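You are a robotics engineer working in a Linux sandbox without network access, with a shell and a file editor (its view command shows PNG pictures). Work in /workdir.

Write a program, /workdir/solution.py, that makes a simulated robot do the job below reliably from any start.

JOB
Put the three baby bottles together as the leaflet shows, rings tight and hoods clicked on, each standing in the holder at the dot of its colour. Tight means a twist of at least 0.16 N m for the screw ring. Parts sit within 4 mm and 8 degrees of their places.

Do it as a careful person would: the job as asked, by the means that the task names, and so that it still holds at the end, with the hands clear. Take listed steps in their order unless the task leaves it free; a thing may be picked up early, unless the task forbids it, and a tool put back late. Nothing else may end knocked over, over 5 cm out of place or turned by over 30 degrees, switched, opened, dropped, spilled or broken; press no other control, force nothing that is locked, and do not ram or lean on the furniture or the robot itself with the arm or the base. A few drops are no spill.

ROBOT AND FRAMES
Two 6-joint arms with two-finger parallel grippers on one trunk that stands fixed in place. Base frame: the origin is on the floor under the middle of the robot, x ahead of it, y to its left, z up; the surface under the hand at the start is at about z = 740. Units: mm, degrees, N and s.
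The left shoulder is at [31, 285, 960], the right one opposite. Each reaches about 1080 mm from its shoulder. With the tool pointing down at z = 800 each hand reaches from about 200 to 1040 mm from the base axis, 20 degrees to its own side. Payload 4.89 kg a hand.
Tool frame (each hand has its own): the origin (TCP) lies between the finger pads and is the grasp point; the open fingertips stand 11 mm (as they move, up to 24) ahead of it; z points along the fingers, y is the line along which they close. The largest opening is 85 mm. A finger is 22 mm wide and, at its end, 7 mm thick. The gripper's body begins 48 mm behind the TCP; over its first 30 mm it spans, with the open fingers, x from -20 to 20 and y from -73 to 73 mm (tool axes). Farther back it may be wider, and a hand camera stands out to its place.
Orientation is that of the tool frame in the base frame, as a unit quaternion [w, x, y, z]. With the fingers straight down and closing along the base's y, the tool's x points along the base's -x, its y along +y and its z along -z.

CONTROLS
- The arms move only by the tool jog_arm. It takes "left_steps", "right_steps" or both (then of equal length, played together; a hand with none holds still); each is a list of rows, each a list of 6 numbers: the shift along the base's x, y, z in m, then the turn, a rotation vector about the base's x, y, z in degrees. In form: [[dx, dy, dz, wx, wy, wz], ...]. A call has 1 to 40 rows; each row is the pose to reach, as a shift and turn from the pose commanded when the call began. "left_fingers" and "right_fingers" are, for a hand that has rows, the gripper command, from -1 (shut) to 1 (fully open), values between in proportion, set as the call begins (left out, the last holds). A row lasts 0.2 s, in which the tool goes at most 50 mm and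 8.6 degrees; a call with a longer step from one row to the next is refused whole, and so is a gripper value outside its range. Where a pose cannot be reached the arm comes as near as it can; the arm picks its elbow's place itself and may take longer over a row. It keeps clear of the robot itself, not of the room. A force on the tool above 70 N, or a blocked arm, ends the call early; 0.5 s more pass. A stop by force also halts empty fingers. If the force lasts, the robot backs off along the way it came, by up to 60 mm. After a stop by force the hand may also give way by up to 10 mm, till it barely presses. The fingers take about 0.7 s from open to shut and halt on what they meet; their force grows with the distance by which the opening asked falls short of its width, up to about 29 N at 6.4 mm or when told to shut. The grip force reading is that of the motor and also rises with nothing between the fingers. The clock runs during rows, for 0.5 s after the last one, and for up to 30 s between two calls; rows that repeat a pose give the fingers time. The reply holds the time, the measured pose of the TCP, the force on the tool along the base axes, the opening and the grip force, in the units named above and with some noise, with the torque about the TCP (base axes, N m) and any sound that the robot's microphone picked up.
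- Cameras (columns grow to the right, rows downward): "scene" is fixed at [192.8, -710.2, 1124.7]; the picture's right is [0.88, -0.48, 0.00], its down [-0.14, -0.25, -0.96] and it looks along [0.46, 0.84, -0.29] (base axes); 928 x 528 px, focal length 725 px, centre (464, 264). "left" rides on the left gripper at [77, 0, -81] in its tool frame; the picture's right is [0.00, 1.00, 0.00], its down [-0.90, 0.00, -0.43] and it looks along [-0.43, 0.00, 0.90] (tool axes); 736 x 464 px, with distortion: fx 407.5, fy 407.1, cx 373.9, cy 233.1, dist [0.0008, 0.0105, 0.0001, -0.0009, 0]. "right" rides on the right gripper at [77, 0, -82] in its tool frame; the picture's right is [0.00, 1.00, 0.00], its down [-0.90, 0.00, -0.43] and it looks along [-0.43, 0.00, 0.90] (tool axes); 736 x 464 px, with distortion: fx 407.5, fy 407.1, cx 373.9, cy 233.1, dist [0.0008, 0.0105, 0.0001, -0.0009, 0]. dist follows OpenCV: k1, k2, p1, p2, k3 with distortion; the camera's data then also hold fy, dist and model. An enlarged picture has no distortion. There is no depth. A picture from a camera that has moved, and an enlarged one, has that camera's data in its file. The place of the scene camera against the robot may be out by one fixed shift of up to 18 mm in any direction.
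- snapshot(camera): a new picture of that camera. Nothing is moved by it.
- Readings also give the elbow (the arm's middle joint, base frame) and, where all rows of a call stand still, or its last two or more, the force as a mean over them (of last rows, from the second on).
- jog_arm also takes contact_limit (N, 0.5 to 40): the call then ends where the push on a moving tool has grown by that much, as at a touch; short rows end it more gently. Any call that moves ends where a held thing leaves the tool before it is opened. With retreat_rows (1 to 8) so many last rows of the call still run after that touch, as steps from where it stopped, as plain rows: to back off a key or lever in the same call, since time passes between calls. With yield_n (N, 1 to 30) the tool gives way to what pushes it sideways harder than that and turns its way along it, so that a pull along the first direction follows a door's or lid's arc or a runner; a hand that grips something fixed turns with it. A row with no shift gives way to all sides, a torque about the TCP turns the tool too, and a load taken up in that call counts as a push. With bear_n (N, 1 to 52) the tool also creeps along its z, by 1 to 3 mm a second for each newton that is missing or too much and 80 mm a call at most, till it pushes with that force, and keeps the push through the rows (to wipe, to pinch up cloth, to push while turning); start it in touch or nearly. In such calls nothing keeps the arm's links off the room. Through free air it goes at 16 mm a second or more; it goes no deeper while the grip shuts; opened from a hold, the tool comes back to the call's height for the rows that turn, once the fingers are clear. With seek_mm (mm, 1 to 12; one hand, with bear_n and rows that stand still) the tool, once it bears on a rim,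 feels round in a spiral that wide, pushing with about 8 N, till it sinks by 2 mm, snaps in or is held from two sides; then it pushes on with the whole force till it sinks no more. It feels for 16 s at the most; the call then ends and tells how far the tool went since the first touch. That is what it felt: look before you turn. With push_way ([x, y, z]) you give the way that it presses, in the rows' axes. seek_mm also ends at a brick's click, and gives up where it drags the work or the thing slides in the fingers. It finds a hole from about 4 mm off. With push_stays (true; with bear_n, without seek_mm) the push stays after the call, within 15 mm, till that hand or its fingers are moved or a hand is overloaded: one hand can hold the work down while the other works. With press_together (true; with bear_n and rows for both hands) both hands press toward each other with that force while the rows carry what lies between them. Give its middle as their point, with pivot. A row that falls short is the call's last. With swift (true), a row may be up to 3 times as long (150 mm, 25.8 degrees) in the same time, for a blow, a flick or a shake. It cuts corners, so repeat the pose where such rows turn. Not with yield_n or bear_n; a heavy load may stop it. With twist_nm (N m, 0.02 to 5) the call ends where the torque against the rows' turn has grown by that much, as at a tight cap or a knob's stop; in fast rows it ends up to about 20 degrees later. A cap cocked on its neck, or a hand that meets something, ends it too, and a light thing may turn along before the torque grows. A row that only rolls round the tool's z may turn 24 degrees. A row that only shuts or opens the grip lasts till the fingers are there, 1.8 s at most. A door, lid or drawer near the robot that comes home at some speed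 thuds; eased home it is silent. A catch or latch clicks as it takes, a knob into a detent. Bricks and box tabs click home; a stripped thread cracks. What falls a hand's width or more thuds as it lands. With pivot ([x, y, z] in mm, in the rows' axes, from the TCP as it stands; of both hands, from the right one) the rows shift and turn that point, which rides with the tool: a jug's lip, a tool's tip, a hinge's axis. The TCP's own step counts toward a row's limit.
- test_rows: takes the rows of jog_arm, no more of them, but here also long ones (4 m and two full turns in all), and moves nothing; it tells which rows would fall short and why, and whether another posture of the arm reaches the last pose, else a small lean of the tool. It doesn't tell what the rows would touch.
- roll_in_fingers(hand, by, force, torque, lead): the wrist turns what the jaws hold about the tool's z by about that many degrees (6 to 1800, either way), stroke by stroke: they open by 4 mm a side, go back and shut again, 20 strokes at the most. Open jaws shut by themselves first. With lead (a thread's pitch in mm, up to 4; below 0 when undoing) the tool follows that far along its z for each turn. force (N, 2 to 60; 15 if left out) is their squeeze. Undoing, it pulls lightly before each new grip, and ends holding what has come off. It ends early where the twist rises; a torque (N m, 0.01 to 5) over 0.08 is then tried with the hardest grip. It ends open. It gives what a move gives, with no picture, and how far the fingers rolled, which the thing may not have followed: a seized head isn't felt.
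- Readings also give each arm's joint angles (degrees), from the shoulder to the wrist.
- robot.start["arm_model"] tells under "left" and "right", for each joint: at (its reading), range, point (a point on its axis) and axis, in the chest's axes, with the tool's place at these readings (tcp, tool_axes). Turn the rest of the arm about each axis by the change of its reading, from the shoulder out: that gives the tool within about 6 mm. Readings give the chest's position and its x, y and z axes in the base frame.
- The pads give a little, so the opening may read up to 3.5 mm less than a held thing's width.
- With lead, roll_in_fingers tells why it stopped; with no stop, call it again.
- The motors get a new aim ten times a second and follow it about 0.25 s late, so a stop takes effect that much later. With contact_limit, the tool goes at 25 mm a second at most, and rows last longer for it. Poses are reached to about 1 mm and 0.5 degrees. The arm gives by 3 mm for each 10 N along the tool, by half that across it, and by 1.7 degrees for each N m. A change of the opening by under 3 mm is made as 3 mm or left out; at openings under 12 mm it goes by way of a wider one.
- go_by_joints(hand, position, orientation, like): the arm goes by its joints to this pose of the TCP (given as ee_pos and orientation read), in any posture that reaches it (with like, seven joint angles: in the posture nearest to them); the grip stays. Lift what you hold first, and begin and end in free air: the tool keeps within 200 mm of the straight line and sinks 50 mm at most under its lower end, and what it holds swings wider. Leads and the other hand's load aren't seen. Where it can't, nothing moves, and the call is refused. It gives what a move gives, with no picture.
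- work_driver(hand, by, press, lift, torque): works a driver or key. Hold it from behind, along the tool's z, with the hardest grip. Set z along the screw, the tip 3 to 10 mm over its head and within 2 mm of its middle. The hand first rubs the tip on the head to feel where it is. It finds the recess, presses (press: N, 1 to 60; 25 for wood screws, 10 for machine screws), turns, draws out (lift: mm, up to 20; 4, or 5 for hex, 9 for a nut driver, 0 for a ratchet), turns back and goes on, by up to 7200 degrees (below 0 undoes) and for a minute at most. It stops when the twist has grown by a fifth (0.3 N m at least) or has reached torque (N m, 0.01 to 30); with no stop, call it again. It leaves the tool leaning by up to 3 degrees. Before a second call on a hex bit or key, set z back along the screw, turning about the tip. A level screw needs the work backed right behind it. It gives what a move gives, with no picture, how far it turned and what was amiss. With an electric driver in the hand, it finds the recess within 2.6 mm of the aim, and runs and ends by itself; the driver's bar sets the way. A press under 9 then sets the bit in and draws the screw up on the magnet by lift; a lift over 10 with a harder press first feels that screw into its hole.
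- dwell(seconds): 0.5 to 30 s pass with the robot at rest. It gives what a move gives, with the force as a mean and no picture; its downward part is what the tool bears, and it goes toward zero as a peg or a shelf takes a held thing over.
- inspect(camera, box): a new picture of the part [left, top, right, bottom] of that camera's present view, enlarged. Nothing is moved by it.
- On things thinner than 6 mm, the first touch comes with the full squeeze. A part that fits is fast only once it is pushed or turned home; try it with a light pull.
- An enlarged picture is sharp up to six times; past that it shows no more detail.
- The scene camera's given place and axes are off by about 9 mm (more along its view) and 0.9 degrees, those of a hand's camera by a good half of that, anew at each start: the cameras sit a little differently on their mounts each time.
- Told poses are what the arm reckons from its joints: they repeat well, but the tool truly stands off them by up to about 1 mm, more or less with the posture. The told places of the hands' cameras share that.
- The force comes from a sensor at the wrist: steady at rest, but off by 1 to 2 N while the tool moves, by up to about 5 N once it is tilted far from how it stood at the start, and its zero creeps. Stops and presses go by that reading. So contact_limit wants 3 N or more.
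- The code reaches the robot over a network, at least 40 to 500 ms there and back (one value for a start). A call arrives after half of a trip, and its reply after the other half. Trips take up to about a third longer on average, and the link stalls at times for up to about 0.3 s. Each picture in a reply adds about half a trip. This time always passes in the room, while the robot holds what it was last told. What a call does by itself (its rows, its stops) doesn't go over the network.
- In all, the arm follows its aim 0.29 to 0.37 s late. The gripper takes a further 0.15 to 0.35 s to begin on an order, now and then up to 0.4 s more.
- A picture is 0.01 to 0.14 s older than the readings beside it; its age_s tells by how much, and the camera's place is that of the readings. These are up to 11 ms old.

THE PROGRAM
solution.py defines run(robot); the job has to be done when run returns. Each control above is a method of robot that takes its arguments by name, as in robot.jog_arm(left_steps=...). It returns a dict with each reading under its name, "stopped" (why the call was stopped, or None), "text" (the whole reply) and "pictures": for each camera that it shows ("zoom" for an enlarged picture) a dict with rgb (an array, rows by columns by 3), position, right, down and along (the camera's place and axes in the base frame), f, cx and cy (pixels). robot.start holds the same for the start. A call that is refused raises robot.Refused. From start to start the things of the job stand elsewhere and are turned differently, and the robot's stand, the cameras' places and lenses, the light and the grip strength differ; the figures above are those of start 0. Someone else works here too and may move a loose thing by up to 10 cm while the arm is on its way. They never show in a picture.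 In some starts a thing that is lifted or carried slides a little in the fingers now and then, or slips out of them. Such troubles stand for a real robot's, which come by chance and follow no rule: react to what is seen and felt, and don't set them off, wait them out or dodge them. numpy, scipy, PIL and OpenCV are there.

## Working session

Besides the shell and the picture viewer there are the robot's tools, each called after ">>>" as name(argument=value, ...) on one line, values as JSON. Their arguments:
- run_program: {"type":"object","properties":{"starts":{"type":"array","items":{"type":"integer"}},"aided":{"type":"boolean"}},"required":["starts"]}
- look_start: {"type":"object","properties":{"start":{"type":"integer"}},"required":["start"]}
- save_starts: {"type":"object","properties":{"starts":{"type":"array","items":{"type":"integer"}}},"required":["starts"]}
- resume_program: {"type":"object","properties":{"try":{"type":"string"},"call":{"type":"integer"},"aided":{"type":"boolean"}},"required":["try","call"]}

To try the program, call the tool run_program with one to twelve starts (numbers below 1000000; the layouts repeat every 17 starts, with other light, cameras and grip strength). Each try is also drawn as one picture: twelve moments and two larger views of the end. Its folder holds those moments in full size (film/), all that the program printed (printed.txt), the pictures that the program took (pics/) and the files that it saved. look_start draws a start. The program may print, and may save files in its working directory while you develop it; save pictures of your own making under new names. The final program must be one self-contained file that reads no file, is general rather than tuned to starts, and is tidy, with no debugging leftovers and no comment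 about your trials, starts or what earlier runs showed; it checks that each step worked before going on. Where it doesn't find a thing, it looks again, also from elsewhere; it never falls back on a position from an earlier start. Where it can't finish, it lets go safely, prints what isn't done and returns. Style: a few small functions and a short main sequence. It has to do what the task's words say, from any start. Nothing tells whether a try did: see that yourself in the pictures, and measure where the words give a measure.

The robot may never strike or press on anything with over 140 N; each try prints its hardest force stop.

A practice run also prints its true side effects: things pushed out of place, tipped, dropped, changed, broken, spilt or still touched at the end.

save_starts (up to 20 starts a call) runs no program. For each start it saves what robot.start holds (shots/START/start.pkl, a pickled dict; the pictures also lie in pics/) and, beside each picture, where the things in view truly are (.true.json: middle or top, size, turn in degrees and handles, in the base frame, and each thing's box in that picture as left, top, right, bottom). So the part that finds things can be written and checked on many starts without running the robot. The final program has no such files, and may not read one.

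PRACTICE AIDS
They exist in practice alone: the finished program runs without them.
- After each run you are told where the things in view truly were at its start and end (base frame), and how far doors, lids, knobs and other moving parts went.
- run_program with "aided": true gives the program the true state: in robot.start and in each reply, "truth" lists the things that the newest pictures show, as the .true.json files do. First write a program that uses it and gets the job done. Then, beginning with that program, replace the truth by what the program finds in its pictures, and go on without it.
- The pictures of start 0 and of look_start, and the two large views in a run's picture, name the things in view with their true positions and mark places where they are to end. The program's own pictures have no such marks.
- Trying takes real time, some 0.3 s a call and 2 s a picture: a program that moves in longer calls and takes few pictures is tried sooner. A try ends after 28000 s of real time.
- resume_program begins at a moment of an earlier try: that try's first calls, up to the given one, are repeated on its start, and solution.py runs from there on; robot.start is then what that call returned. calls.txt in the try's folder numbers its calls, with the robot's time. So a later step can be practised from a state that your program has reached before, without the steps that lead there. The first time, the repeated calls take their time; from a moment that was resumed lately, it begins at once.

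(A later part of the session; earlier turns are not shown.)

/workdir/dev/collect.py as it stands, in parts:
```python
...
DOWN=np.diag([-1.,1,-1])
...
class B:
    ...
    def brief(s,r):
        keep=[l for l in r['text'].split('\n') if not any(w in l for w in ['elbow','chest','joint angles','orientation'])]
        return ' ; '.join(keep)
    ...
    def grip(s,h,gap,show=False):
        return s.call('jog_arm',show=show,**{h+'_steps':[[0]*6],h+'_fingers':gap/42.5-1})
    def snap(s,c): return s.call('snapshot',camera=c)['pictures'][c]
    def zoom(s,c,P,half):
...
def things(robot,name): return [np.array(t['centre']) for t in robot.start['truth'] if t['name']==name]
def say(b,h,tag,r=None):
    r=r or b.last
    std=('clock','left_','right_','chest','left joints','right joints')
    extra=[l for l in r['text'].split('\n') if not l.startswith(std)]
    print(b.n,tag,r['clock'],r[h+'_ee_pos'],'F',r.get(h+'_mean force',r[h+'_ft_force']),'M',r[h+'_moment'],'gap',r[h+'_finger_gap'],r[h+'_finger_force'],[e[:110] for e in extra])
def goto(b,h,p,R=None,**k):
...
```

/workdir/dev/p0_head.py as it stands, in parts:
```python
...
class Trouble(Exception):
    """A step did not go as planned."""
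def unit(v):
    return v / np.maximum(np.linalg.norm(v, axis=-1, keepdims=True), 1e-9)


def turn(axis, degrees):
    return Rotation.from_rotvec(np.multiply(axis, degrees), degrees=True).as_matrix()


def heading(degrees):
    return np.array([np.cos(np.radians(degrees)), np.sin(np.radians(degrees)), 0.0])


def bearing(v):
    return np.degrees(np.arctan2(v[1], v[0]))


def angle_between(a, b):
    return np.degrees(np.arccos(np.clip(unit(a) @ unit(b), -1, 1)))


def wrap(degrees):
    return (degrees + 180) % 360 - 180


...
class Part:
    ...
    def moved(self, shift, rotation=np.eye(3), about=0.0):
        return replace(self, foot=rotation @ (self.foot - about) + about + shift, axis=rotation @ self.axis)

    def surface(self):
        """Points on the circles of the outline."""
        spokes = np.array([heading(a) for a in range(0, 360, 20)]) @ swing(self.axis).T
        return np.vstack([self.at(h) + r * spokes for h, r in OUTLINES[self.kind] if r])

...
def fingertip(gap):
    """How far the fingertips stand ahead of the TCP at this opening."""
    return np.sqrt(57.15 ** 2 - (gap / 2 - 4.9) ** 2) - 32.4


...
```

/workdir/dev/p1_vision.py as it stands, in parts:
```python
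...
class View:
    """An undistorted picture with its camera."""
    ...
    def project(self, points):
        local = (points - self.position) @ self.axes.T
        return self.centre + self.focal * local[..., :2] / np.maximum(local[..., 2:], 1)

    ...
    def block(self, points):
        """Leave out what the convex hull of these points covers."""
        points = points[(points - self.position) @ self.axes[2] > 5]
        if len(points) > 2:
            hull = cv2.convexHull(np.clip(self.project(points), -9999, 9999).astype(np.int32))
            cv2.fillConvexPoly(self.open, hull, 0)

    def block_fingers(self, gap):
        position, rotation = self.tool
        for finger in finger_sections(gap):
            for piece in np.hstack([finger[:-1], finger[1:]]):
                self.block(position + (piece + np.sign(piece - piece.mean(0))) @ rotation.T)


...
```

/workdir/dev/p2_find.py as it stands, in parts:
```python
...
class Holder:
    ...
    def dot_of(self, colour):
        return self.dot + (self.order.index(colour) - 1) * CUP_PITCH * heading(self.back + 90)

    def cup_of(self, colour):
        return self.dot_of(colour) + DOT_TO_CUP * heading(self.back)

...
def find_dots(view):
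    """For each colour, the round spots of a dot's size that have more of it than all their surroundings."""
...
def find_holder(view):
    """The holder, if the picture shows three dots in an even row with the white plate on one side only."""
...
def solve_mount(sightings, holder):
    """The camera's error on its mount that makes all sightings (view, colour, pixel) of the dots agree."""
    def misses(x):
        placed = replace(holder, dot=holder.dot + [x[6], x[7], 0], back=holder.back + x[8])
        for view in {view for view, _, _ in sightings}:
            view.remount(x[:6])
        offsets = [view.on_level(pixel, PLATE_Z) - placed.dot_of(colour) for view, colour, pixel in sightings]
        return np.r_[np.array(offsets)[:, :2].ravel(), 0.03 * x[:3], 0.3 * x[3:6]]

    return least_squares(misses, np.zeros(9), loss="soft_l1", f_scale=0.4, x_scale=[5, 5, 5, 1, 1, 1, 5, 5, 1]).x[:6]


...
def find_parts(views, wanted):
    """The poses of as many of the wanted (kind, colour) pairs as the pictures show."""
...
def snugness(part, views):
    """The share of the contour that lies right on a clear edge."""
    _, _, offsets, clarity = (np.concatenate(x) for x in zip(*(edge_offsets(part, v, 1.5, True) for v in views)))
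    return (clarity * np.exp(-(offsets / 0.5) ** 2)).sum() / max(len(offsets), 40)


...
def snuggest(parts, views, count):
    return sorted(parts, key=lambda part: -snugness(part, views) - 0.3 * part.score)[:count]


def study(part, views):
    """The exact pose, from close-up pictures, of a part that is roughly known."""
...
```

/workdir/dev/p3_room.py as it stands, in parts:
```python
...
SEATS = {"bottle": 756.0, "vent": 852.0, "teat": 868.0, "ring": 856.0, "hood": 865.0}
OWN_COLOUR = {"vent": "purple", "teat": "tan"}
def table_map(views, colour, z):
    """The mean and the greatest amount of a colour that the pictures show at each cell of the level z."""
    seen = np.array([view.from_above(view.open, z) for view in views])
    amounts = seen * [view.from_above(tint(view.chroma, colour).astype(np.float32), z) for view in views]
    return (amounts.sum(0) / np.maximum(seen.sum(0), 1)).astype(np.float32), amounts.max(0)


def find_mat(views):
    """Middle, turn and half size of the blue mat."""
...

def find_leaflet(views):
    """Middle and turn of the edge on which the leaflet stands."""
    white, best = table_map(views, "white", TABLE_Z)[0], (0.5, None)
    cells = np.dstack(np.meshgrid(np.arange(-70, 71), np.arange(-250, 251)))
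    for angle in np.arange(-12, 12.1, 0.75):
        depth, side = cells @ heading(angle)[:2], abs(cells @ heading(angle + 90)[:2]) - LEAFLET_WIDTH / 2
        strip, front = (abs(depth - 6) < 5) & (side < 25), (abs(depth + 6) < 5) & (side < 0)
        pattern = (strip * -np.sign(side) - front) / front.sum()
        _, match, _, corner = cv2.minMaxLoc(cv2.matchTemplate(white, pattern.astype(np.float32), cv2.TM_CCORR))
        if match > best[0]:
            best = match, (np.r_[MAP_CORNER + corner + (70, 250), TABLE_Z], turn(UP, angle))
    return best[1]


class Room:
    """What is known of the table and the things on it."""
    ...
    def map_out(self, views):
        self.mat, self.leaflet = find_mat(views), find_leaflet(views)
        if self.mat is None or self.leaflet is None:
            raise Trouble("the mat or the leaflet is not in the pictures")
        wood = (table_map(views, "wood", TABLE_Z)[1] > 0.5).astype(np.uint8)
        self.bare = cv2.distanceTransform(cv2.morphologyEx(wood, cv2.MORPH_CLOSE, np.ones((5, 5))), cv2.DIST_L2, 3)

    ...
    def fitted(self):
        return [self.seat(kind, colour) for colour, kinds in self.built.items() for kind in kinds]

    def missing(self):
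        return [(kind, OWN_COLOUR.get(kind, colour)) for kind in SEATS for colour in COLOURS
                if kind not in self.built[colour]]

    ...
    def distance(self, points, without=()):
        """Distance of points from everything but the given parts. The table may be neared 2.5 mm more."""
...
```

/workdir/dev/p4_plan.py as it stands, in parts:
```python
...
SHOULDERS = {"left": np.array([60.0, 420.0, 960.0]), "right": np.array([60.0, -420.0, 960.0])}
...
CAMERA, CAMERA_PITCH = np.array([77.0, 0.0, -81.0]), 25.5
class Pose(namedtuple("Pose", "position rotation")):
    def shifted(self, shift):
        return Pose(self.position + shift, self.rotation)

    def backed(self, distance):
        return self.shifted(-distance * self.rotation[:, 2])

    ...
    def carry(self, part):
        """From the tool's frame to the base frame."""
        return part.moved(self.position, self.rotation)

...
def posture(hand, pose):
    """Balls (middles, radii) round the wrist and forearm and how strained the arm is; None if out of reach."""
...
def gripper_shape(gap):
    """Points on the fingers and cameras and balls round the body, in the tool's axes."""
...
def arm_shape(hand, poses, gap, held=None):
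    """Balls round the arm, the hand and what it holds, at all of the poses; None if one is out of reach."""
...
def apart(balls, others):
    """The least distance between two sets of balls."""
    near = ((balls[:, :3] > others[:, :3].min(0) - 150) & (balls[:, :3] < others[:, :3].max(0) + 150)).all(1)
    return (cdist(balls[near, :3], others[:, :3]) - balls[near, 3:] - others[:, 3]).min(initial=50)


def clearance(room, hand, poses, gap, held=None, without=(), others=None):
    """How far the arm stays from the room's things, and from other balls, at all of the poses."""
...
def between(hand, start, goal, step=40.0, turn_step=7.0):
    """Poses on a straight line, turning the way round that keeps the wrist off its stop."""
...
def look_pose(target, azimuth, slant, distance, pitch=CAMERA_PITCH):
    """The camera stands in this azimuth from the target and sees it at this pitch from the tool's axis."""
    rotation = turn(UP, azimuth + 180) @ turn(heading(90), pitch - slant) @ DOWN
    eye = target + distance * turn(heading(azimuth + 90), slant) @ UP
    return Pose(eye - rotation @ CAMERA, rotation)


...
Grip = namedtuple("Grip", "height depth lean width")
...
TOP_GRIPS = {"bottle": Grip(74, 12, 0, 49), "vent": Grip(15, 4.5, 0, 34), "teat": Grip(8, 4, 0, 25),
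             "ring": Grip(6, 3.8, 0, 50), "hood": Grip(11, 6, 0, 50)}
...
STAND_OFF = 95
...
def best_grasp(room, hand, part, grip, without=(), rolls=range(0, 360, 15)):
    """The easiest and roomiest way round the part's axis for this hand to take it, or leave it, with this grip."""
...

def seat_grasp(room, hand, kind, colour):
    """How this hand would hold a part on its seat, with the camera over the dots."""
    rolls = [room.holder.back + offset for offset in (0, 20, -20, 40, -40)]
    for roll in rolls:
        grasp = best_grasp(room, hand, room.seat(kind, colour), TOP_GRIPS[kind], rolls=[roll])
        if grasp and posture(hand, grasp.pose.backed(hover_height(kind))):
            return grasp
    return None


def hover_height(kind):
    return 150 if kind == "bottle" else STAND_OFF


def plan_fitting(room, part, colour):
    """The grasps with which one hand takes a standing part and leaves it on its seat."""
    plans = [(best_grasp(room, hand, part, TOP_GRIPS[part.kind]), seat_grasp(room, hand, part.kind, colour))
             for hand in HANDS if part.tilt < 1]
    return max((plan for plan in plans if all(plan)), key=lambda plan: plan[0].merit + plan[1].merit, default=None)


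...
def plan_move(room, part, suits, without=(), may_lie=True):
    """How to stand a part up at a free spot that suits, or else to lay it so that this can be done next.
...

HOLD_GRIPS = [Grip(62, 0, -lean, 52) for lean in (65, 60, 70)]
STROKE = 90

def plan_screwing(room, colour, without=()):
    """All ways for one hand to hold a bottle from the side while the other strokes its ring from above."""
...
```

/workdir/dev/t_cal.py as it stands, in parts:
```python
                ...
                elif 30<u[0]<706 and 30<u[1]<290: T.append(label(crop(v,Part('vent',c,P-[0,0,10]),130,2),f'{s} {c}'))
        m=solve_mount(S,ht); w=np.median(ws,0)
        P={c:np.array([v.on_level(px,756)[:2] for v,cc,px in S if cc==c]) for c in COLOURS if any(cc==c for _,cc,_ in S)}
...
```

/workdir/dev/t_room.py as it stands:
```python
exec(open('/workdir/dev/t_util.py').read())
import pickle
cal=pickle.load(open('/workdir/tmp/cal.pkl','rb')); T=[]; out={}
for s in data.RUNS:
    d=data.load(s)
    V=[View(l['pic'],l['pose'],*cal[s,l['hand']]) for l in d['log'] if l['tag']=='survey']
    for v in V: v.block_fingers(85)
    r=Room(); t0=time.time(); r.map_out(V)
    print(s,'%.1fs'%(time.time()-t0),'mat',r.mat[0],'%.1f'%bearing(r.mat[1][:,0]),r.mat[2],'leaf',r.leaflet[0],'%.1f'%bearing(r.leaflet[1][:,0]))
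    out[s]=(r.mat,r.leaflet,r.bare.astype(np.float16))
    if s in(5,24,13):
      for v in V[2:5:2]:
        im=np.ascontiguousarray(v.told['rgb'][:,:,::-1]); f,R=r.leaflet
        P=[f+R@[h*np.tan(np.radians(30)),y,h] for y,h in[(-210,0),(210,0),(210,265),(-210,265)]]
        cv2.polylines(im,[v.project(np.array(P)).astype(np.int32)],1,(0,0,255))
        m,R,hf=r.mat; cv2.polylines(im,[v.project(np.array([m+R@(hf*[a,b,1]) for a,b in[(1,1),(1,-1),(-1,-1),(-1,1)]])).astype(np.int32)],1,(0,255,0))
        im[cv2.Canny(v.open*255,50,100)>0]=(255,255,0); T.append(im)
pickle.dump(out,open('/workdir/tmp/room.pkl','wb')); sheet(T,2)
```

View /workdir/tmp/a.jpg

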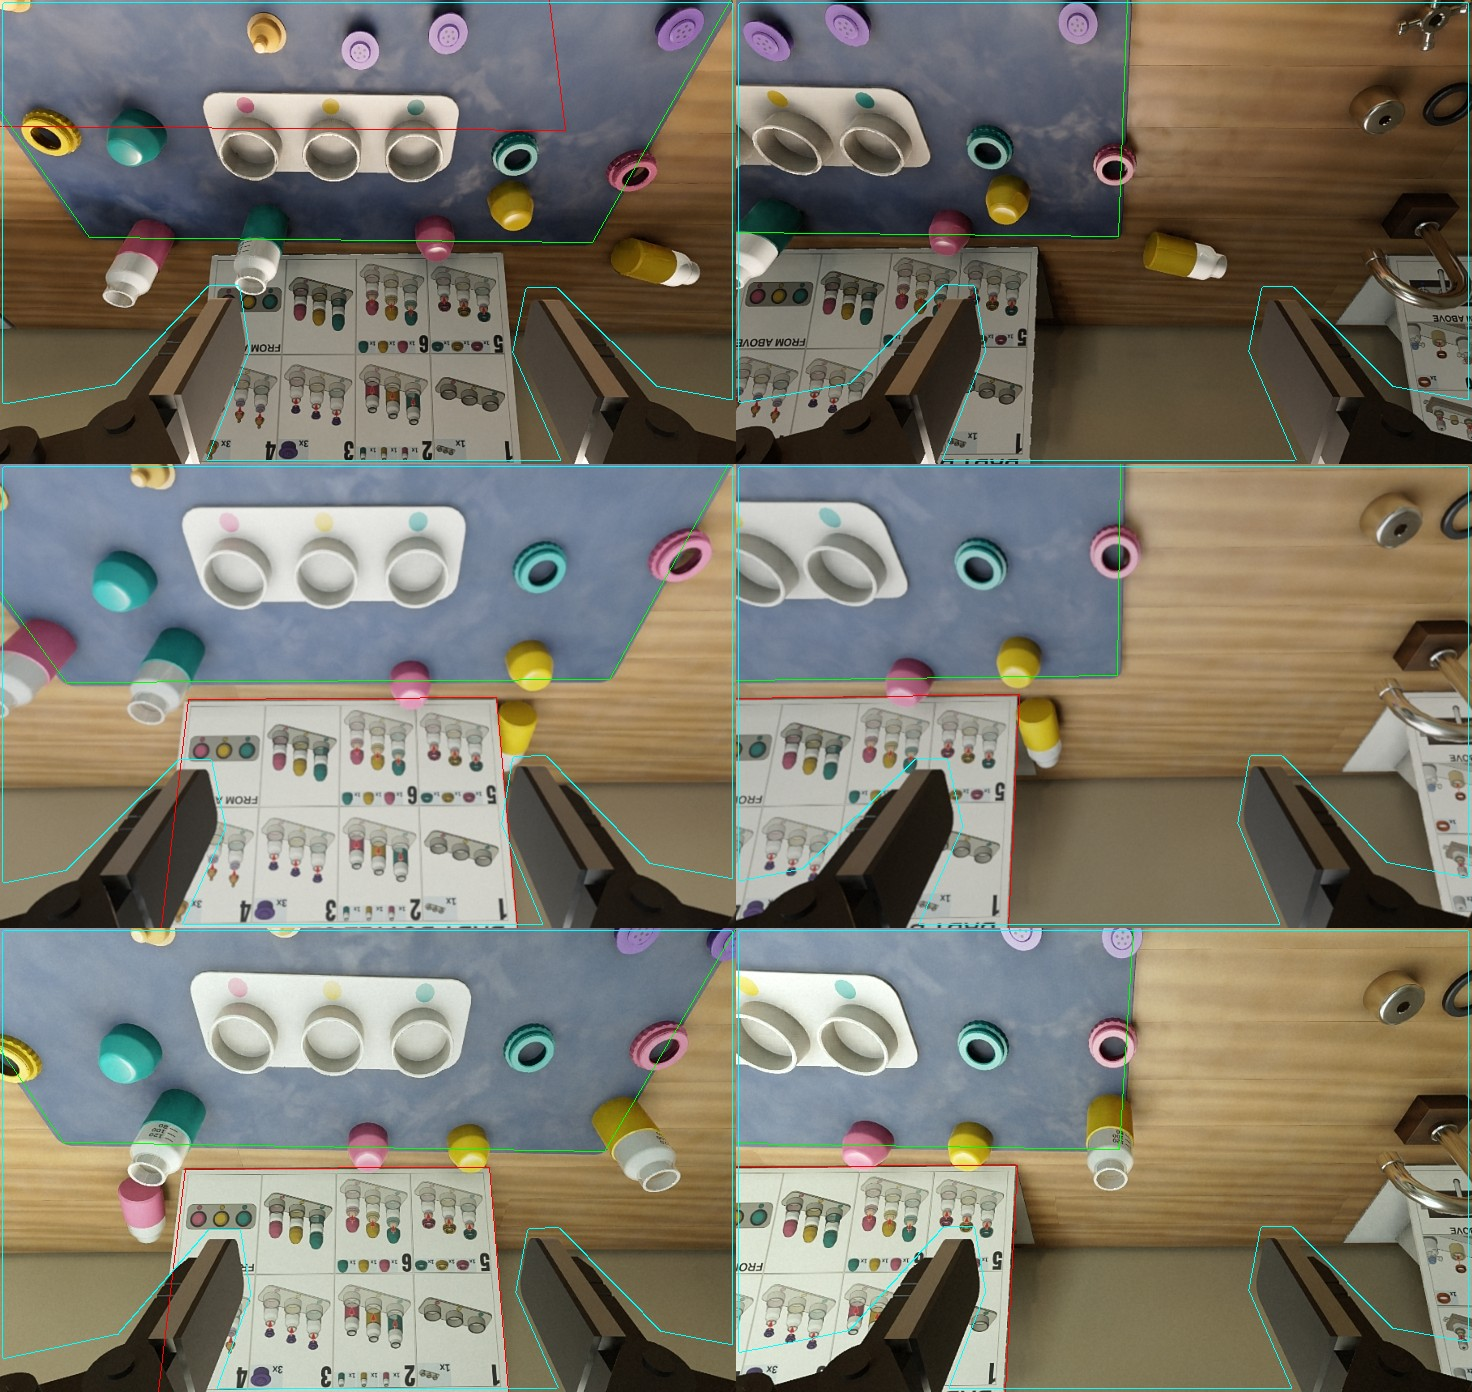

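```bash
cd /workdir; python3 - <<'E'
s=open('dev/p3_room.py').read()
s=s.replace('''def find_leaflet(views):
    """Middle and turn of the edge on which the leaflet stands."""
    white, best = table_map(views, "white", TABLE_Z)[0], (0.5, None)
''','''def find_leaflet(views, beyond):
    """Middle and turn of the edge on which the leaflet stands, further ahead than the given x."""
    white, best = table_map(views, "white", TABLE_Z)[0], (0.4, None)
    white[:, :max(0, int(beyond - MAP_CORNER[0]))] = 1
''')
s=s.replace("self.mat, self.leaflet = find_mat(views), find_leaflet(views)","self.mat, self.leaflet = find_mat(views), find_leaflet(views, self.holder.dot[0] + 60)")
open('dev/p3_room.py','w').write(s)
E
cat > dev/p5_robot.py <<'E'


# ---------------------------------------------------------------- moving and looking

CRUISE_Z = 880
REST = {hand: Pose(np.array([430.0, 1.07 * SHOULDERS[hand][1], 1060.0]), DOWN) for hand in HANDS}


class Arm:
    """One arm with its gripper and camera."""

    def __init__(self, cell, hand):
        self.cell, self.room, self.hand = cell, cell.room, hand
        self.aim, self.gap, self.held = self.pose, self.reading("finger_gap"), None
        self.mount, self.white = np.zeros(6), np.zeros(2)
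        self.lens = View(cell.readings["pictures"][hand], self.pose)

    def reading(self, name):
        return np.array(self.cell.readings[f"{self.hand}_{name}"], float)[()]

    @property
    def pose(self):
        return Pose(self.reading("ee_pos"), Rotation.from_quat(np.roll(self.reading("orientation"), -1)).as_matrix())

    @property
    def other(self):
        return self.cell.arms[HANDS[1 - HANDS.index(self.hand)]]

    def jog(self, poses, **options):
        """Go through the poses; tells why the move was stopped, if it was."""
        for first in range(0, len(poses), 22):
            rows = [[*(position - self.aim.position) / 1000,
                     *Rotation.from_matrix(rotation @ self.aim.rotation.T).as_rotvec(degrees=True)]
                    for position, rotation in poses[first:first + 22]]
            reply = self.cell.call("jog_arm", **{f"{self.hand}_steps": np.array(rows).tolist()}, **options)
            self.aim = poses[first:first + 22][-1]
            if reply["stopped"] or self.error(self.aim) > 2.5:
                self.aim = self.pose
            if reply["stopped"]:
                return reply["stopped"]
        return None

    def error(self, goal):
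        position, rotation = self.pose
        twist = Rotation.from_matrix(rotation @ goal.rotation.T).magnitude()
        return max(np.linalg.norm(position - goal.position), 100 * twist)

    def fingers(self, gap):
        self.jog([self.aim], **{f"{self.hand}_fingers": float(gap / 42.5 - 1)})
        self.gap = max(gap, self.reading("finger_gap"))

    def slide(self, goal, step=40.0):
        """Go straight to a pose through free air."""
        for _ in range(3):
            stopped = self.jog(between(self.hand, self.aim, goal, step) + [goal])
            if stopped:
                raise Trouble(f"the {self.hand} arm was {stopped}")
            if self.error(goal) < 2.5:
                return
        raise Trouble(f"the {self.hand} arm fell short of a pose")

    def clear(self, poses, margin):
        others = arm_shape(self.other.hand, [self.other.aim], self.other.gap)
        return clearance(self.room, self.hand, poses, self.gap, self.held, others=others) > margin

    def lifted(self, pose, rise, pull):
        """The pose raised until hand and load are over the standing bottles, and drawn toward the shoulder."""
        points = np.vstack([gripper_shape(round(self.gap))[0]] + ([self.held.surface()] if self.held else []))
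        lowest = pose.position[2] + (points @ pose.rotation[2]).min()
        inward = heading(bearing(SHOULDERS[self.hand] - pose.position))
        return pose.shifted(max(0, CRUISE_Z + rise - lowest) * UP + pull * inward)

    def route(self, start, goal):
        for rise, pull_start, pull_goal in itertools.product((0, 45, 100, 170), (0, 100), (0, 100)):
            stops = [start, self.lifted(start, rise, pull_start), self.lifted(goal, rise, pull_goal), goal]
            legs = [between(self.hand, a, b, step=20) for a, b in zip(stops, stops[1:])]
            if self.clear(legs[1], 10) and self.clear(legs[0] + legs[2], 2):
                return stops[1:]
        return None

    def travel(self, goal):
        """Go to a pose by way of the free air over the things."""
        stops = self.route(self.aim, goal)
        for via in (Pose(REST[self.hand].position + shift, DOWN) for shift in ([100, 0, 0], [0, 0, 0])):
            if stops is None:
                there, onward = self.route(self.aim, via), self.route(via, goal)
                stops = there + onward if there and onward else None
        if stops is None:
            raise Trouble(f"no free way for the {self.hand} arm")
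        for stop in stops:
            if stop is goal or not np.allclose(np.c_[stop], np.c_[self.aim], atol=0.01):
                self.slide(stop)

    def approach(self, goal, way, near, beyond=0.0, touch=7.0):
        """Come to a pose along a way, gently from `near` before it; tells by how much a touch left it short."""
        before = goal.shifted(-near * way)
        self.slide(before, step=20)
        miss = before.position - self.pose.position
        goal = goal.shifted(np.clip(miss - (miss @ way) * way, -1, 1))
        marks = np.r_[np.arange(near - 4, 7, -4), np.linspace(min(7, near - 1), -beyond, 7)]
        stopped = self.jog([goal.shifted(-mark * way) for mark in marks], contact_limit=touch)
        if stopped and "as much as was asked" not in stopped:
            raise Trouble(f"the {self.hand} arm was {stopped}")
        return (goal.position - self.pose.position) @ way

    def view(self, part=None):
        """A new picture of this hand's camera, enlarged round the part if one is given."""
        if part is None:
            picture = self.cell.call("snapshot", camera=self.hand)["pictures"][self.hand]
        else:
            middle = self.lens.tool.carry(self.pose.take(part)).middle
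            half = max(40, (part.size + 22) * self.lens.focal[0] / np.linalg.norm(middle - self.lens.position))
            limit = np.array(self.lens.light.shape[::-1]) - 1
            half = np.minimum(half * limit / limit[1], limit / 2)
            centre = np.clip(self.lens.project(middle), half, limit - half)
            box = np.r_[centre - half, centre + half].round().astype(int).tolist()
            picture = self.cell.call("inspect", camera=self.hand, box=box)["pictures"]["zoom"]
        view = View(picture, self.pose, self.mount, self.white)
        view.block_fingers(self.reading("finger_gap"))
        return view


class Cell:
    """The robot with its newest readings, and the room as it knows it."""

    def __init__(self, robot):
        self.robot, self.readings, self.room, self.sounds = robot, dict(robot.start), Room(), ""
        self.arms = {hand: Arm(self, hand) for hand in HANDS}

    def call(self, control, **arguments):
        try:
            reply = getattr(self.robot, control)(**arguments)
        except self.robot.Refused as refusal:
            raise Trouble(f"{control} was refused: {refusal}") from refusal
        self.readings.update(reply)
        self.sounds += " ".join(line for line in reply["text"].splitlines() if line.startswith("heard"))
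        return reply

    def use(self, hand, gap=85):
        """The arm to work with, its fingers opened and the other arm out of the way."""
        arm = self.arms[hand]
        if arm.other.error(REST[arm.other.hand]) > 10:
            arm.other.travel(REST[arm.other.hand])
        if abs(arm.gap - gap) > 3:
            arm.fingers(gap)
        return arm
E
cat > dev/p6_job.py <<'E'


# ---------------------------------------------------------------- looking round

def overview_pose(x, y, pitch):
    return Pose(np.array([x, y, 1085.0]), turn(heading(90), -pitch) @ DOWN)


def search_holder(cell):
    """Look from one place after another until the holder's dots are seen."""
    for x, y in itertools.product((570, 660, 480), (30, -110, 200, 340, -250)):
        arm = cell.use("left" if y > 100 else "right")
        arm.travel(overview_pose(x, y, 0))
        holder = find_holder(arm.view())
        if holder:
            cell.room.holder = holder
            return
    raise Trouble("the holder was not found")


def calibrate(cell, hand):
    """Find how a hand's camera truly sits, and its white, from several views of the holder's dots."""
    arm, holder = cell.use(hand), cell.room.holder
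    sightings, whites = [], []
    for azimuth, *view_from in ((-90, 16, 300, 16), (-45, 28, 390, 28), (0, 8, 300, 8), (0, 38, 320, 33),
                                (45, 12, 400, 14), (90, 30, 310, 28)):
        pose = look_pose(holder.dot, holder.back + 180 + azimuth, *view_from)
        if posture(hand, pose):
            arm.travel(pose)
            view = arm.view()
            for dot in itertools.chain(*find_dots(view).values()):
                if np.linalg.norm(dot.place - holder.dot_of(dot.colour)) < 30:
                    sightings.append((view, dot.colour, view.project(dot.place)))
                    whites.append(arm.white + dot.white)
    if len(sightings) < 7:
        raise Trouble(f"the {hand} camera saw too little of the holder's dots")
    arm.mount, cell.room.holder = solve_mount(sightings, holder)
    arm.white = np.median(whites, axis=0)


def overview(cell, places):
    """Pictures from high over these places, which are given from the holder: ahead, to the left, pitch."""
    middle, views = cell.room.holder.cup_of(cell.room.holder.order[1]), []
    for ahead, left, pitch in places:
        pose = overview_pose(middle[0] + ahead, middle[1] + left, pitch)
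        hands = [hand for hand in (HANDS if left > 0 else HANDS[::-1]) if posture(hand, pose)]
        if hands and clearance(cell.room, hands[0], [pose], 85) > 20:
            arm = cell.use(hands[0])
            arm.travel(pose)
            views.append(arm.view())
    return views


def survey(cell):
    """Find the holder and all loose parts anew, from further places too if some are not seen."""
    room, views = cell.room, []
    usual = [(-170, -400, 0), (-100, -400, 20), (-100, -130, 20), (-170, -130, 0),
             (-170, 90, 0), (-100, 90, 20), (-100, 360, 20), (-170, 360, 0)]
    further = [(-270, 520, 0), (0, 520, 10), (0, 220, 0), (-270, 200, -10),
               (-270, -200, -10), (0, -220, 0), (0, -520, 10), (-270, -520, 0)]
    for places in (usual, further):
        views += overview(cell, places)
        room.holder = next(filter(None, map(find_holder, views[2:])), room.holder)
        if room.leaflet is None:
            room.map_out(views)
        for view, part in itertools.product(views, room.fitted()):
            view.block(part.surface())
        room.loose = find_parts(views, room.missing())
        if len(room.loose) == len(room.missing()):
            return


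def sight_holder(room, view):
    """Bring the holder's place up to date from a picture that shows at least one of its dots."""
    holder = room.holder
    dots = [dot for dot in itertools.chain(*find_dots(view).values())
            if np.linalg.norm(dot.place - holder.dot_of(dot.colour)) < 10]
    if not dots:
        raise Trouble("the holder is not where it was")
    if len(dots) > 1:
        first, *_, last = sorted(dots, key=lambda dot: holder.order.index(dot.colour))
        holder = replace(holder, back=bearing(last.place - first.place) - 90)
    room.holder = replace(holder, dot=holder.dot + np.mean([dot.place - holder.dot_of(dot.colour) for dot in dots], 0))


def look_poses(room, hand, part):
    """Two easy poses that see the part unhidden and from well apart."""
    options = []
    for azimuth, slant in itertools.product(range(0, 360, 20), (38, 22)):
        pose = look_pose(part.middle, azimuth, slant, 225 + 1.3 * part.size)
        arm, sight = posture(hand, pose), unit(pose.position + pose.rotation @ CAMERA - part.middle)
        if arm and clearance(room, hand, [pose], 85) > 15:
            free = room.distance(part.middle + np.outer(np.arange(30, 200, 12), sight), without=(part,)).min()
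            options.append((pose, sight, 2.5 * min(free - part.radius, 0) - arm[2]))
    pairs = [(min(angle_between(a[1], b[1]), 62) + a[2] + b[2], a[0], b[0]) for a, b in itertools.combinations(options, 2)]
    return max(pairs, key=lambda pair: pair[0], default=(-np.inf,))


def examine(cell, part, hand=None):
    """The exact pose of a part from two close looks."""
    room = cell.room
    looks = {name: look_poses(room, name, part) for name in HANDS}
    hand = max(HANDS, key=lambda name: looks[name][0] + 12 * (name == hand))
    if len(looks[hand]) < 3:
        raise Trouble(f"the {part} cannot be looked at")
    arm, views = cell.use(hand), []
    for pose in looks[hand][1:]:
        arm.travel(pose)
        views.append(arm.view(part))
        for other in room.loose + room.fitted():
            if (other.middle - part.middle) @ views[-1].axes[2] < -15:
                views[-1].block(other.surface())
    seen = study(part, views)
    level = min((TABLE_Z, MAT_Z), key=lambda z: abs(z - seen.foot[2]))
    if seen.tilt < 6 and abs(seen.foot[2] - level) < 4.5:
        seen = replace(seen, foot=np.r_[seen.middle[:2], level], axis=UP)
        seen = fit(seen, views, SHIFTS[:2], (2, 1.5, 1), sharp=True)
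    if seen.score < 0.4 or snugness(seen, views) < 0.25:
        raise Trouble(f"the {part} is not where it was")
    room.loose = [seen if other is part else other for other in room.loose]
    return seen


def refind(part, view, motions=SHIFTS[:2]):
    """A part near its expected pose in one close picture, or None."""
    tries = [part, fit(part, [view], motions, (6, 4))]
    seen = snuggest([fit(start, [view], motions, (2.5, 1.5, 1, 1), sharp=True) for start in tries], [view], 1)[0]
    return seen if seen.score > 0.3 and snugness(seen, [view]) > 0.25 else None


# ---------------------------------------------------------------- taking and leaving parts

TEAT_SQUEEZE = 22
# How far over its final seat a part comes to rest before it is screwed or pressed home.
PROUD = {"ring": 5.0, "hood": 1.5}


def take(cell, part, grasp):
    """Pick a part up, after a last look that it is still there."""
    arm = cell.use(grasp.hand)
    arm.travel(grasp.pose.backed(STAND_OFF))
    seen = refind(part, arm.view(part))
    if seen is None or np.linalg.norm(seen.foot - part.foot) > 4:
        raise Trouble(f"the {part} has moved")
    pose = grasp.pose.shifted(seen.foot - part.foot)
    arm.fingers(grasp.opening)
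    if arm.approach(pose, pose.rotation[:, 2], near=min(part.height + 6, 60)) > 2.5:
        raise Trouble(f"the fingers met something on their way to the {part}")
    arm.fingers(TEAT_SQUEEZE if part.kind == "teat" else 0)
    if abs(arm.gap - grasp.grip.width + 1) > 6:
        raise Trouble(f"the fingers missed the {part}")
    arm.held = arm.pose.take(seen)
    cell.room.loose.remove(part)
    arm.slide(arm.aim.backed(20), step=8)
    arm.slide(pose.backed(STAND_OFF))
    return arm


def check_hold(arm, view):
    """See that the part is in the fingers, and how; tells how far it has slid."""
    pose = arm.pose
    expected = pose.carry(arm.held)
    seen = refind(expected, view, np.c_[pose.rotation.T[:2], np.zeros((2, 3))])
    if seen is None or np.linalg.norm(seen.foot - expected.foot) > 1.5:
        free = np.vstack([SHIFTS, np.r_[0, 0, 0, pose.rotation[:, 1]]])
        starts = [expected.moved(-drop * UP, turn(pose.rotation[:, 1], tip), pose.position)
                  for drop in (0, 5, 10) for tip in (0, 12, -12)]
        tries = [refind(start, view, free) for start in starts]
        seen = next(iter(snuggest(list(filter(None, tries)), [view], 1)), None)
    if seen is None:
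        raise Trouble(f"the {expected} is not in the fingers")
    arm.held = pose.take(seen)
    return max(np.linalg.norm(seen.at(h) - expected.at(h)) for h in (0, seen.height))


def pose_to_leave(arm, target):
    """The pose, close to the present one in its turn, at which the held part comes to lie as the target does."""
    held, pose = arm.aim.carry(arm.held), arm.aim
    if angle_between(held.axis, target.axis) > 1.5:
        rotation = turn(unit(np.cross(held.axis, target.axis)), angle_between(held.axis, target.axis))
        pose = pose.turned(rotation, held.foot)
    return pose.shifted(target.foot - held.foot)


def let_go(arm, opening, back=STAND_OFF):
    arm.fingers(opening)
    arm.held, arm.aim = None, arm.pose
    arm.slide(arm.aim.backed(20), step=8)
    arm.slide(arm.aim.backed(back - 20))


def put_down(arm, grasp, target):
    """Set the held part down at a free spot."""
    arm.travel(grasp.pose.shifted(40 * UP))
    check_hold(arm, arm.view())
    arm.approach(pose_to_leave(arm, target), -UP, near=22, beyond=0.7 if target.kind == "teat" else 4, touch=3.5)
    arm.room.loose.append(arm.pose.carry(arm.held))
    let_go(arm, grasp.opening)
    return arm.room.loose[-1]


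def move_part(cell, part, suits):
    """Stand a part up at a free spot that suits, or bring it a step nearer to that."""
    plan = plan_move(cell.room, part, suits)
    if plan is None:
        raise Trouble(f"no way to take the {part} and stand it up")
    return put_down(take(cell, part, plan[0]), *plan[1:])


def make_ready(cell, part, suits, hand=None):
    """Look at a part and move it until it stands upright at a place that suits."""
    for _ in range(5):
        part = examine(cell, part, hand)
        if part.tilt == 0 and suits(part):
            return part
        part = move_part(cell, part, suits)
    raise Trouble(f"the {part} would not stand")


# ---------------------------------------------------------------- the steps of the leaflet

def lower_onto(arm, seat):
    """Lower the held part until it rests on its seat; where it catches early, try a little to the sides."""
    goal, near, soft = pose_to_leave(arm, seat), 48, seat.kind == "teat"
    for shift in [0] + [radius * heading(a + 25 * radius) for radius in (1.2, 2.4) for a in range(0, 360, 60)]:
        short = arm.approach(goal.shifted(shift), -UP, near, beyond=0.5 if soft else 3, touch=4.5)
        if short < 2.5:
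            return
        near = short + 4
        arm.slide(arm.aim.shifted(4 * UP))
    raise Trouble(f"the {seat} would not go onto its seat")


def check_seated(cell, arm, seat):
    """See that a part sits straight on its seat."""
    view = arm.view(seat)
    if seat.kind == "bottle":
        view.block(replace(seat, kind="ring", foot=seat.at(10)).surface())
    seen = refind(seat, view)
    if seen is None or np.linalg.norm(seen.foot - seat.foot) > 2.5:
        seen = examine(cell, seat, arm.hand)
        if np.linalg.norm(seen.middle - seat.middle) > 3.2 or seen.tilt > 6:
            raise Trouble(f"the {seat} does not sit right")


def fit_part(cell, kind, colour):
    """Fetch a part of this kind and set it on the bottle of this colour, or the bottle into its cup."""
    room = cell.room
    fitting = [part for part in room.loose if (part.kind, part.colour) == (kind, OWN_COLOUR.get(kind, colour))]
    if not fitting:
        raise Trouble(f"no {room.seat(kind, colour)} is to be seen")
    part = min(fitting, key=lambda p: p.tilt + np.linalg.norm(p.foot - room.holder.cup_of(colour)) / 10)
    hand = next((hand for hand in sorted(HANDS, key=lambda h: np.linalg.norm(part.foot - SHOULDERS[h]))), None)
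    part = make_ready(cell, part, lambda p: plan_fitting(room, p, colour, without=(part,)), hand)
    pick, leave = plan_fitting(room, part, colour)
    arm = take(cell, part, pick)
    arm.travel(leave.pose.backed(hover_height(kind)))
    view = arm.view()
    check_hold(arm, view)
    view.block(arm.pose.carry(arm.held).surface())
    sight_holder(room, view)
    seat = room.seat(kind, colour).moved(PROUD.get(kind, 0) * UP)
    cell.sounds = ""
    lower_onto(arm, seat)
    let_go(arm, leave.opening)
    check_seated(cell, arm, seat)
    room.built[colour].append(kind)
    return arm


def make_room_to_screw(cell, colour):
    """The best plan for screwing this ring, after moving loose parts out of the steadying hand's way."""
    room = cell.room
    for _ in range(6):
        plans = []
        for hold, stroke in plan_screwing(room, colour, without=room.loose):
            balls = arm_shape(hold.hand, [hold.pose.backed(back) for back in range(0, 141, 20)], hold.opening)
            if balls is not None:
                blocking = [p for p in room.loose if (p.distance(balls[:, :3]) - balls[:, 3]).min() < 8]
                plans.append((hold.merit - 30 * len(blocking), hold, stroke, balls, blocking))
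        if not plans:
            break
        _, hold, stroke, balls, blocking = max(plans, key=lambda plan: plan[0])
        if not blocking:
            return hold, stroke
        make_ready(cell, blocking[0], lambda p: (p.distance(balls[:, :3]) - balls[:, 3]).min() > 25)
    raise Trouble(f"no room to steady the {colour} bottle")


def steady_bottle(cell, colour, hold):
    arm, bottle = cell.use(hold.hand, hold.opening), cell.room.seat("bottle", colour)
    arm.travel(hold.pose.backed(STAND_OFF))
    seen = refind(bottle, arm.view(bottle), [np.r_[hold.pose.rotation[:, 1], 0, 0, 0]])
    if seen is None or np.linalg.norm(seen.foot - bottle.foot) > 5:
        raise Trouble(f"the {bottle} has moved")
    short = arm.approach(hold.pose.shifted(seen.foot - bottle.foot), hold.pose.rotation[:, 2], near=45)
    arm.fingers(0)
    if short > 3 or abs(arm.gap - 50) > 5:
        raise Trouble(f"the fingers missed the {bottle}")
    return arm


def stroke_ring(arm, start, step):
    """Grip the ring and turn it clockwise by one stroke; tells the degrees turned and the twist at a stop."""
    arm.slide(start)
    arm.fingers(0)
    if abs(arm.gap - TOP_GRIPS["ring"].width) > 4:
        raise Trouble("the fingers missed the ring")
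    before, slack, aim = arm.pose, arm.reading("moment")[2], arm.aim
    stopped = arm.jog([aim.turned(turn(UP, -a), aim.position) for a in np.arange(step, STROKE + 1, step)],
                      bear_n=4, twist_nm=TWIST)
    turned = wrap(bearing(before.rotation[:, 0]) - bearing(arm.pose.rotation[:, 0]))
    twist = abs(arm.reading("moment")[2] - slack) if stopped else 0
    arm.fingers(62)
    arm.aim = arm.pose
    return turned, twist


TWIST = 0.22


def screw_ring(cell, colour):
    """Screw a ring down while the other hand keeps the bottle from turning."""
    hold, stroke = make_room_to_screw(cell, colour)
    steady, ring = steady_bottle(cell, colour, hold), cell.room.seat("ring", colour)
    arm = steady.other
    arm.fingers(85)
    arm.travel(stroke.pose.backed(STAND_OFF))
    view = arm.view(ring)
    seen = snuggest(list(filter(None, (refind(ring.moved(h * UP), view) for h in (PROUD["ring"], 0)))), [view], 1)
    if not seen:
        raise Trouble(f"the {ring} is not on its bottle")
    start = stroke.pose.shifted((seen[0].foot - ring.foot) * [1, 1, 0])
    arm.fingers(stroke.opening)
    if arm.approach(start, -UP, near=30) > 3:
        raise Trouble(f"the fingers met something on their way to the {ring}")
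    tight = 0
    for _ in range(16):
        turned, twist = stroke_ring(arm, start, 4.5 if tight else 7.5)
        tight = tight + 1 if twist > 0.85 * TWIST and (not tight or turned < 20) else 0
        if tight == 2:
            break
    let_go(arm, stroke.opening)
    arm.travel(REST[arm.hand])
    let_go(steady, hold.opening)
    if tight < 2:
        raise Trouble(f"the {ring} did not come tight")


def press_hood(cell, colour):
    """Press a hood down with shut fingers until it is heard to click."""
    hood = cell.room.seat("hood", colour)
    grasp = max(filter(None, (seat_grasp(cell.room, hand, "hood", colour, (hood,)) for hand in HANDS)),
                key=lambda g: g.merit + 20 * (cell.arms[g.hand].error(REST[g.hand]) > 10))
    arm = cell.use(grasp.hand, 0)
    top = Pose(hood.at(hood.height + fingertip(0)), grasp.pose.rotation)
    arm.travel(top.backed(25))
    for force in (28, 38, 48):
        arm.approach(top, -UP, near=10, beyond=3, touch=4)
        arm.jog([arm.aim] * 8, bear_n=force)
        arm.aim = arm.pose
        arm.jog(between(arm.hand, arm.aim, top.backed(35)))
        if "snap" in cell.sounds or "click" in cell.sounds:
            return
    raise Trouble(f"the {hood} did not click")


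def recover(cell):
    """Free both hands and find everything anew."""
    for arm in sorted(cell.arms.values(), key=lambda arm: -arm.aim.position[2]):
        if arm.error(REST[arm.hand]) > 10:
            let_go(arm, min(85, arm.reading("finger_gap") + 12), 60)
            arm.travel(REST[arm.hand])
    survey(cell)


def do_step(cell, kind, colour):
    """One step of the leaflet on one bottle, tried anew after any trouble; tells whether it was done."""
    for attempt in range(6):
        try:
            if attempt:
                recover(cell)
            if kind not in cell.room.built[colour]:
                fit_part(cell, kind, colour)
            if kind == "ring":
                screw_ring(cell, colour)
            if kind == "hood":
                press_hood(cell, colour)
            return True
        except Trouble as trouble:
            print(f"{kind} of the {colour} bottle: {trouble}")
    return False


def run(robot):
    cell = Cell(robot)
    search_holder(cell)
    for hand in HANDS[::-1]:
        calibrate(cell, hand)
    survey(cell)
    colours = list(COLOURS)
    for kind in SEATS:
        for colour in list(colours):
            if not do_step(cell, kind, colour):
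                print(f"Not done: the {colour} bottle, from its {kind} on.")
                colours.remove(colour)
    for arm in cell.arms.values():
        arm.travel(REST[arm.hand])
E
python3 - <<'E'
s=open('/workdir/dev/p2_find.py').read()
s=s.replace('''    """The camera's error on its mount that makes all sightings (view, colour, pixel) of the dots agree."""
    def misses(x):
        placed = replace(holder, dot=holder.dot + [x[6], x[7], 0], back=holder.back + x[8])
''','''    """The camera's error on its mount, and the holder, that make all sightings (view, colour, pixel) agree."""
    def placed(x):
        return replace(holder, dot=holder.dot + [x[6], x[7], 0], back=holder.back + x[8])

    def misses(x):
''').replace("- placed.dot_of(colour)","- placed(x).dot_of(colour)").replace('''    return least_squares(misses, np.zeros(9), loss="soft_l1", f_scale=0.4, x_scale=[5, 5, 5, 1, 1, 1, 5, 5, 1]).x[:6]''','''    x = least_squares(misses, np.zeros(9), loss="soft_l1", f_scale=0.4, x_scale=[5, 5, 5, 1, 1, 1, 5, 5, 1]).x
    return x[:6], placed(x)''')
open('/workdir/dev/p2_find.py','w').write(s)
s=open('/workdir/dev/p4_plan.py').read()
s=s.replace("def seat_grasp(room, hand, kind, colour):","def seat_grasp(room, hand, kind, colour, without=()):")
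s=s.replace("TOP_GRIPS[kind], rolls=[roll])","TOP_GRIPS[kind], without, [roll])")
s=s.replace("def plan_fitting(room, part, colour):","def plan_fitting(room, part, colour, without=()):")
s=s.replace("best_grasp(room, hand, part, TOP_GRIPS[part.kind]), seat_grasp(room, hand, part.kind, colour))","best_grasp(room, hand, part, TOP_GRIPS[part.kind], without), seat_grasp(room, hand, part.kind, colour, without))")
s=s.replace('HOLD_GRIPS = [Grip(62, 0, -lean, 52) for lean in (65, 60, 70)]\n','')
open('/workdir/dev/p4_plan.py','w').write(s)
E
sed -i 's/m=solve_mount(S,ht);/m=solve_mount(S,ht)[0];/' dev/t_cal.py; sed -i 's/r=Room(); t0/r=Room(); r.holder=next(filter(None,map(find_holder,V))); t0/; s/out\[s\]=(r.mat,r.leaflet,r.bare.astype(np.float16))/out[s]=(r.mat,r.leaflet,r.bare.astype(np.float16),vars(r.holder))/' dev/t_room.py; python3 dev/t_room.py | cut -c1-150
```

```text
0 1.4s mat [644.  90. 740.] 0.0 [152. 347.  10.] leaf [828. 108. 740.] 0.0
13 1.3s mat [743.4  131.41 740.  ] 89.7 [346.17 151.02  10.  ] leaf [931. 153. 740.] 1.5
5 1.6s mat [693.01 139.14 740.  ] 89.9 [346.14 151.68  10.  ] leaf [886. 141. 740.] 0.0
6 1.6s mat [643.27  90.02 740.  ] 0.2 [151.34 346.44  10.  ] leaf [835.  89. 740.] 0.0
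19 1.4s mat [643.48 140.95 740.  ] 0.2 [151.63 346.55  10.  ] leaf [837. 144. 740.] 0.0
20 1.4s mat [696.99 123.2  740.  ] 0.7 [152.27 347.81  10.  ] leaf [891. 201. 740.] 0.0
24 1.3s mat [690.92 139.05 740.  ] 88.5 [346.4  151.79  10.  ] leaf [891. 131. 740.] 0.0
26 1.6s mat [641.45 147.88 740.  ] 89.4 [346.24 151.33  10.  ] leaf [836. 146. 740.] 0.0
28 1.4s mat [693.5 140.5 740. ] 0.0 [151.5 346.5  10. ] leaf [887. 142. 740.] 0.0
29 1.6s mat [690.84 137.84 740.  ] 1.5 [151.4  345.94  10.  ] leaf [884. 141. 740.] 0.0
```

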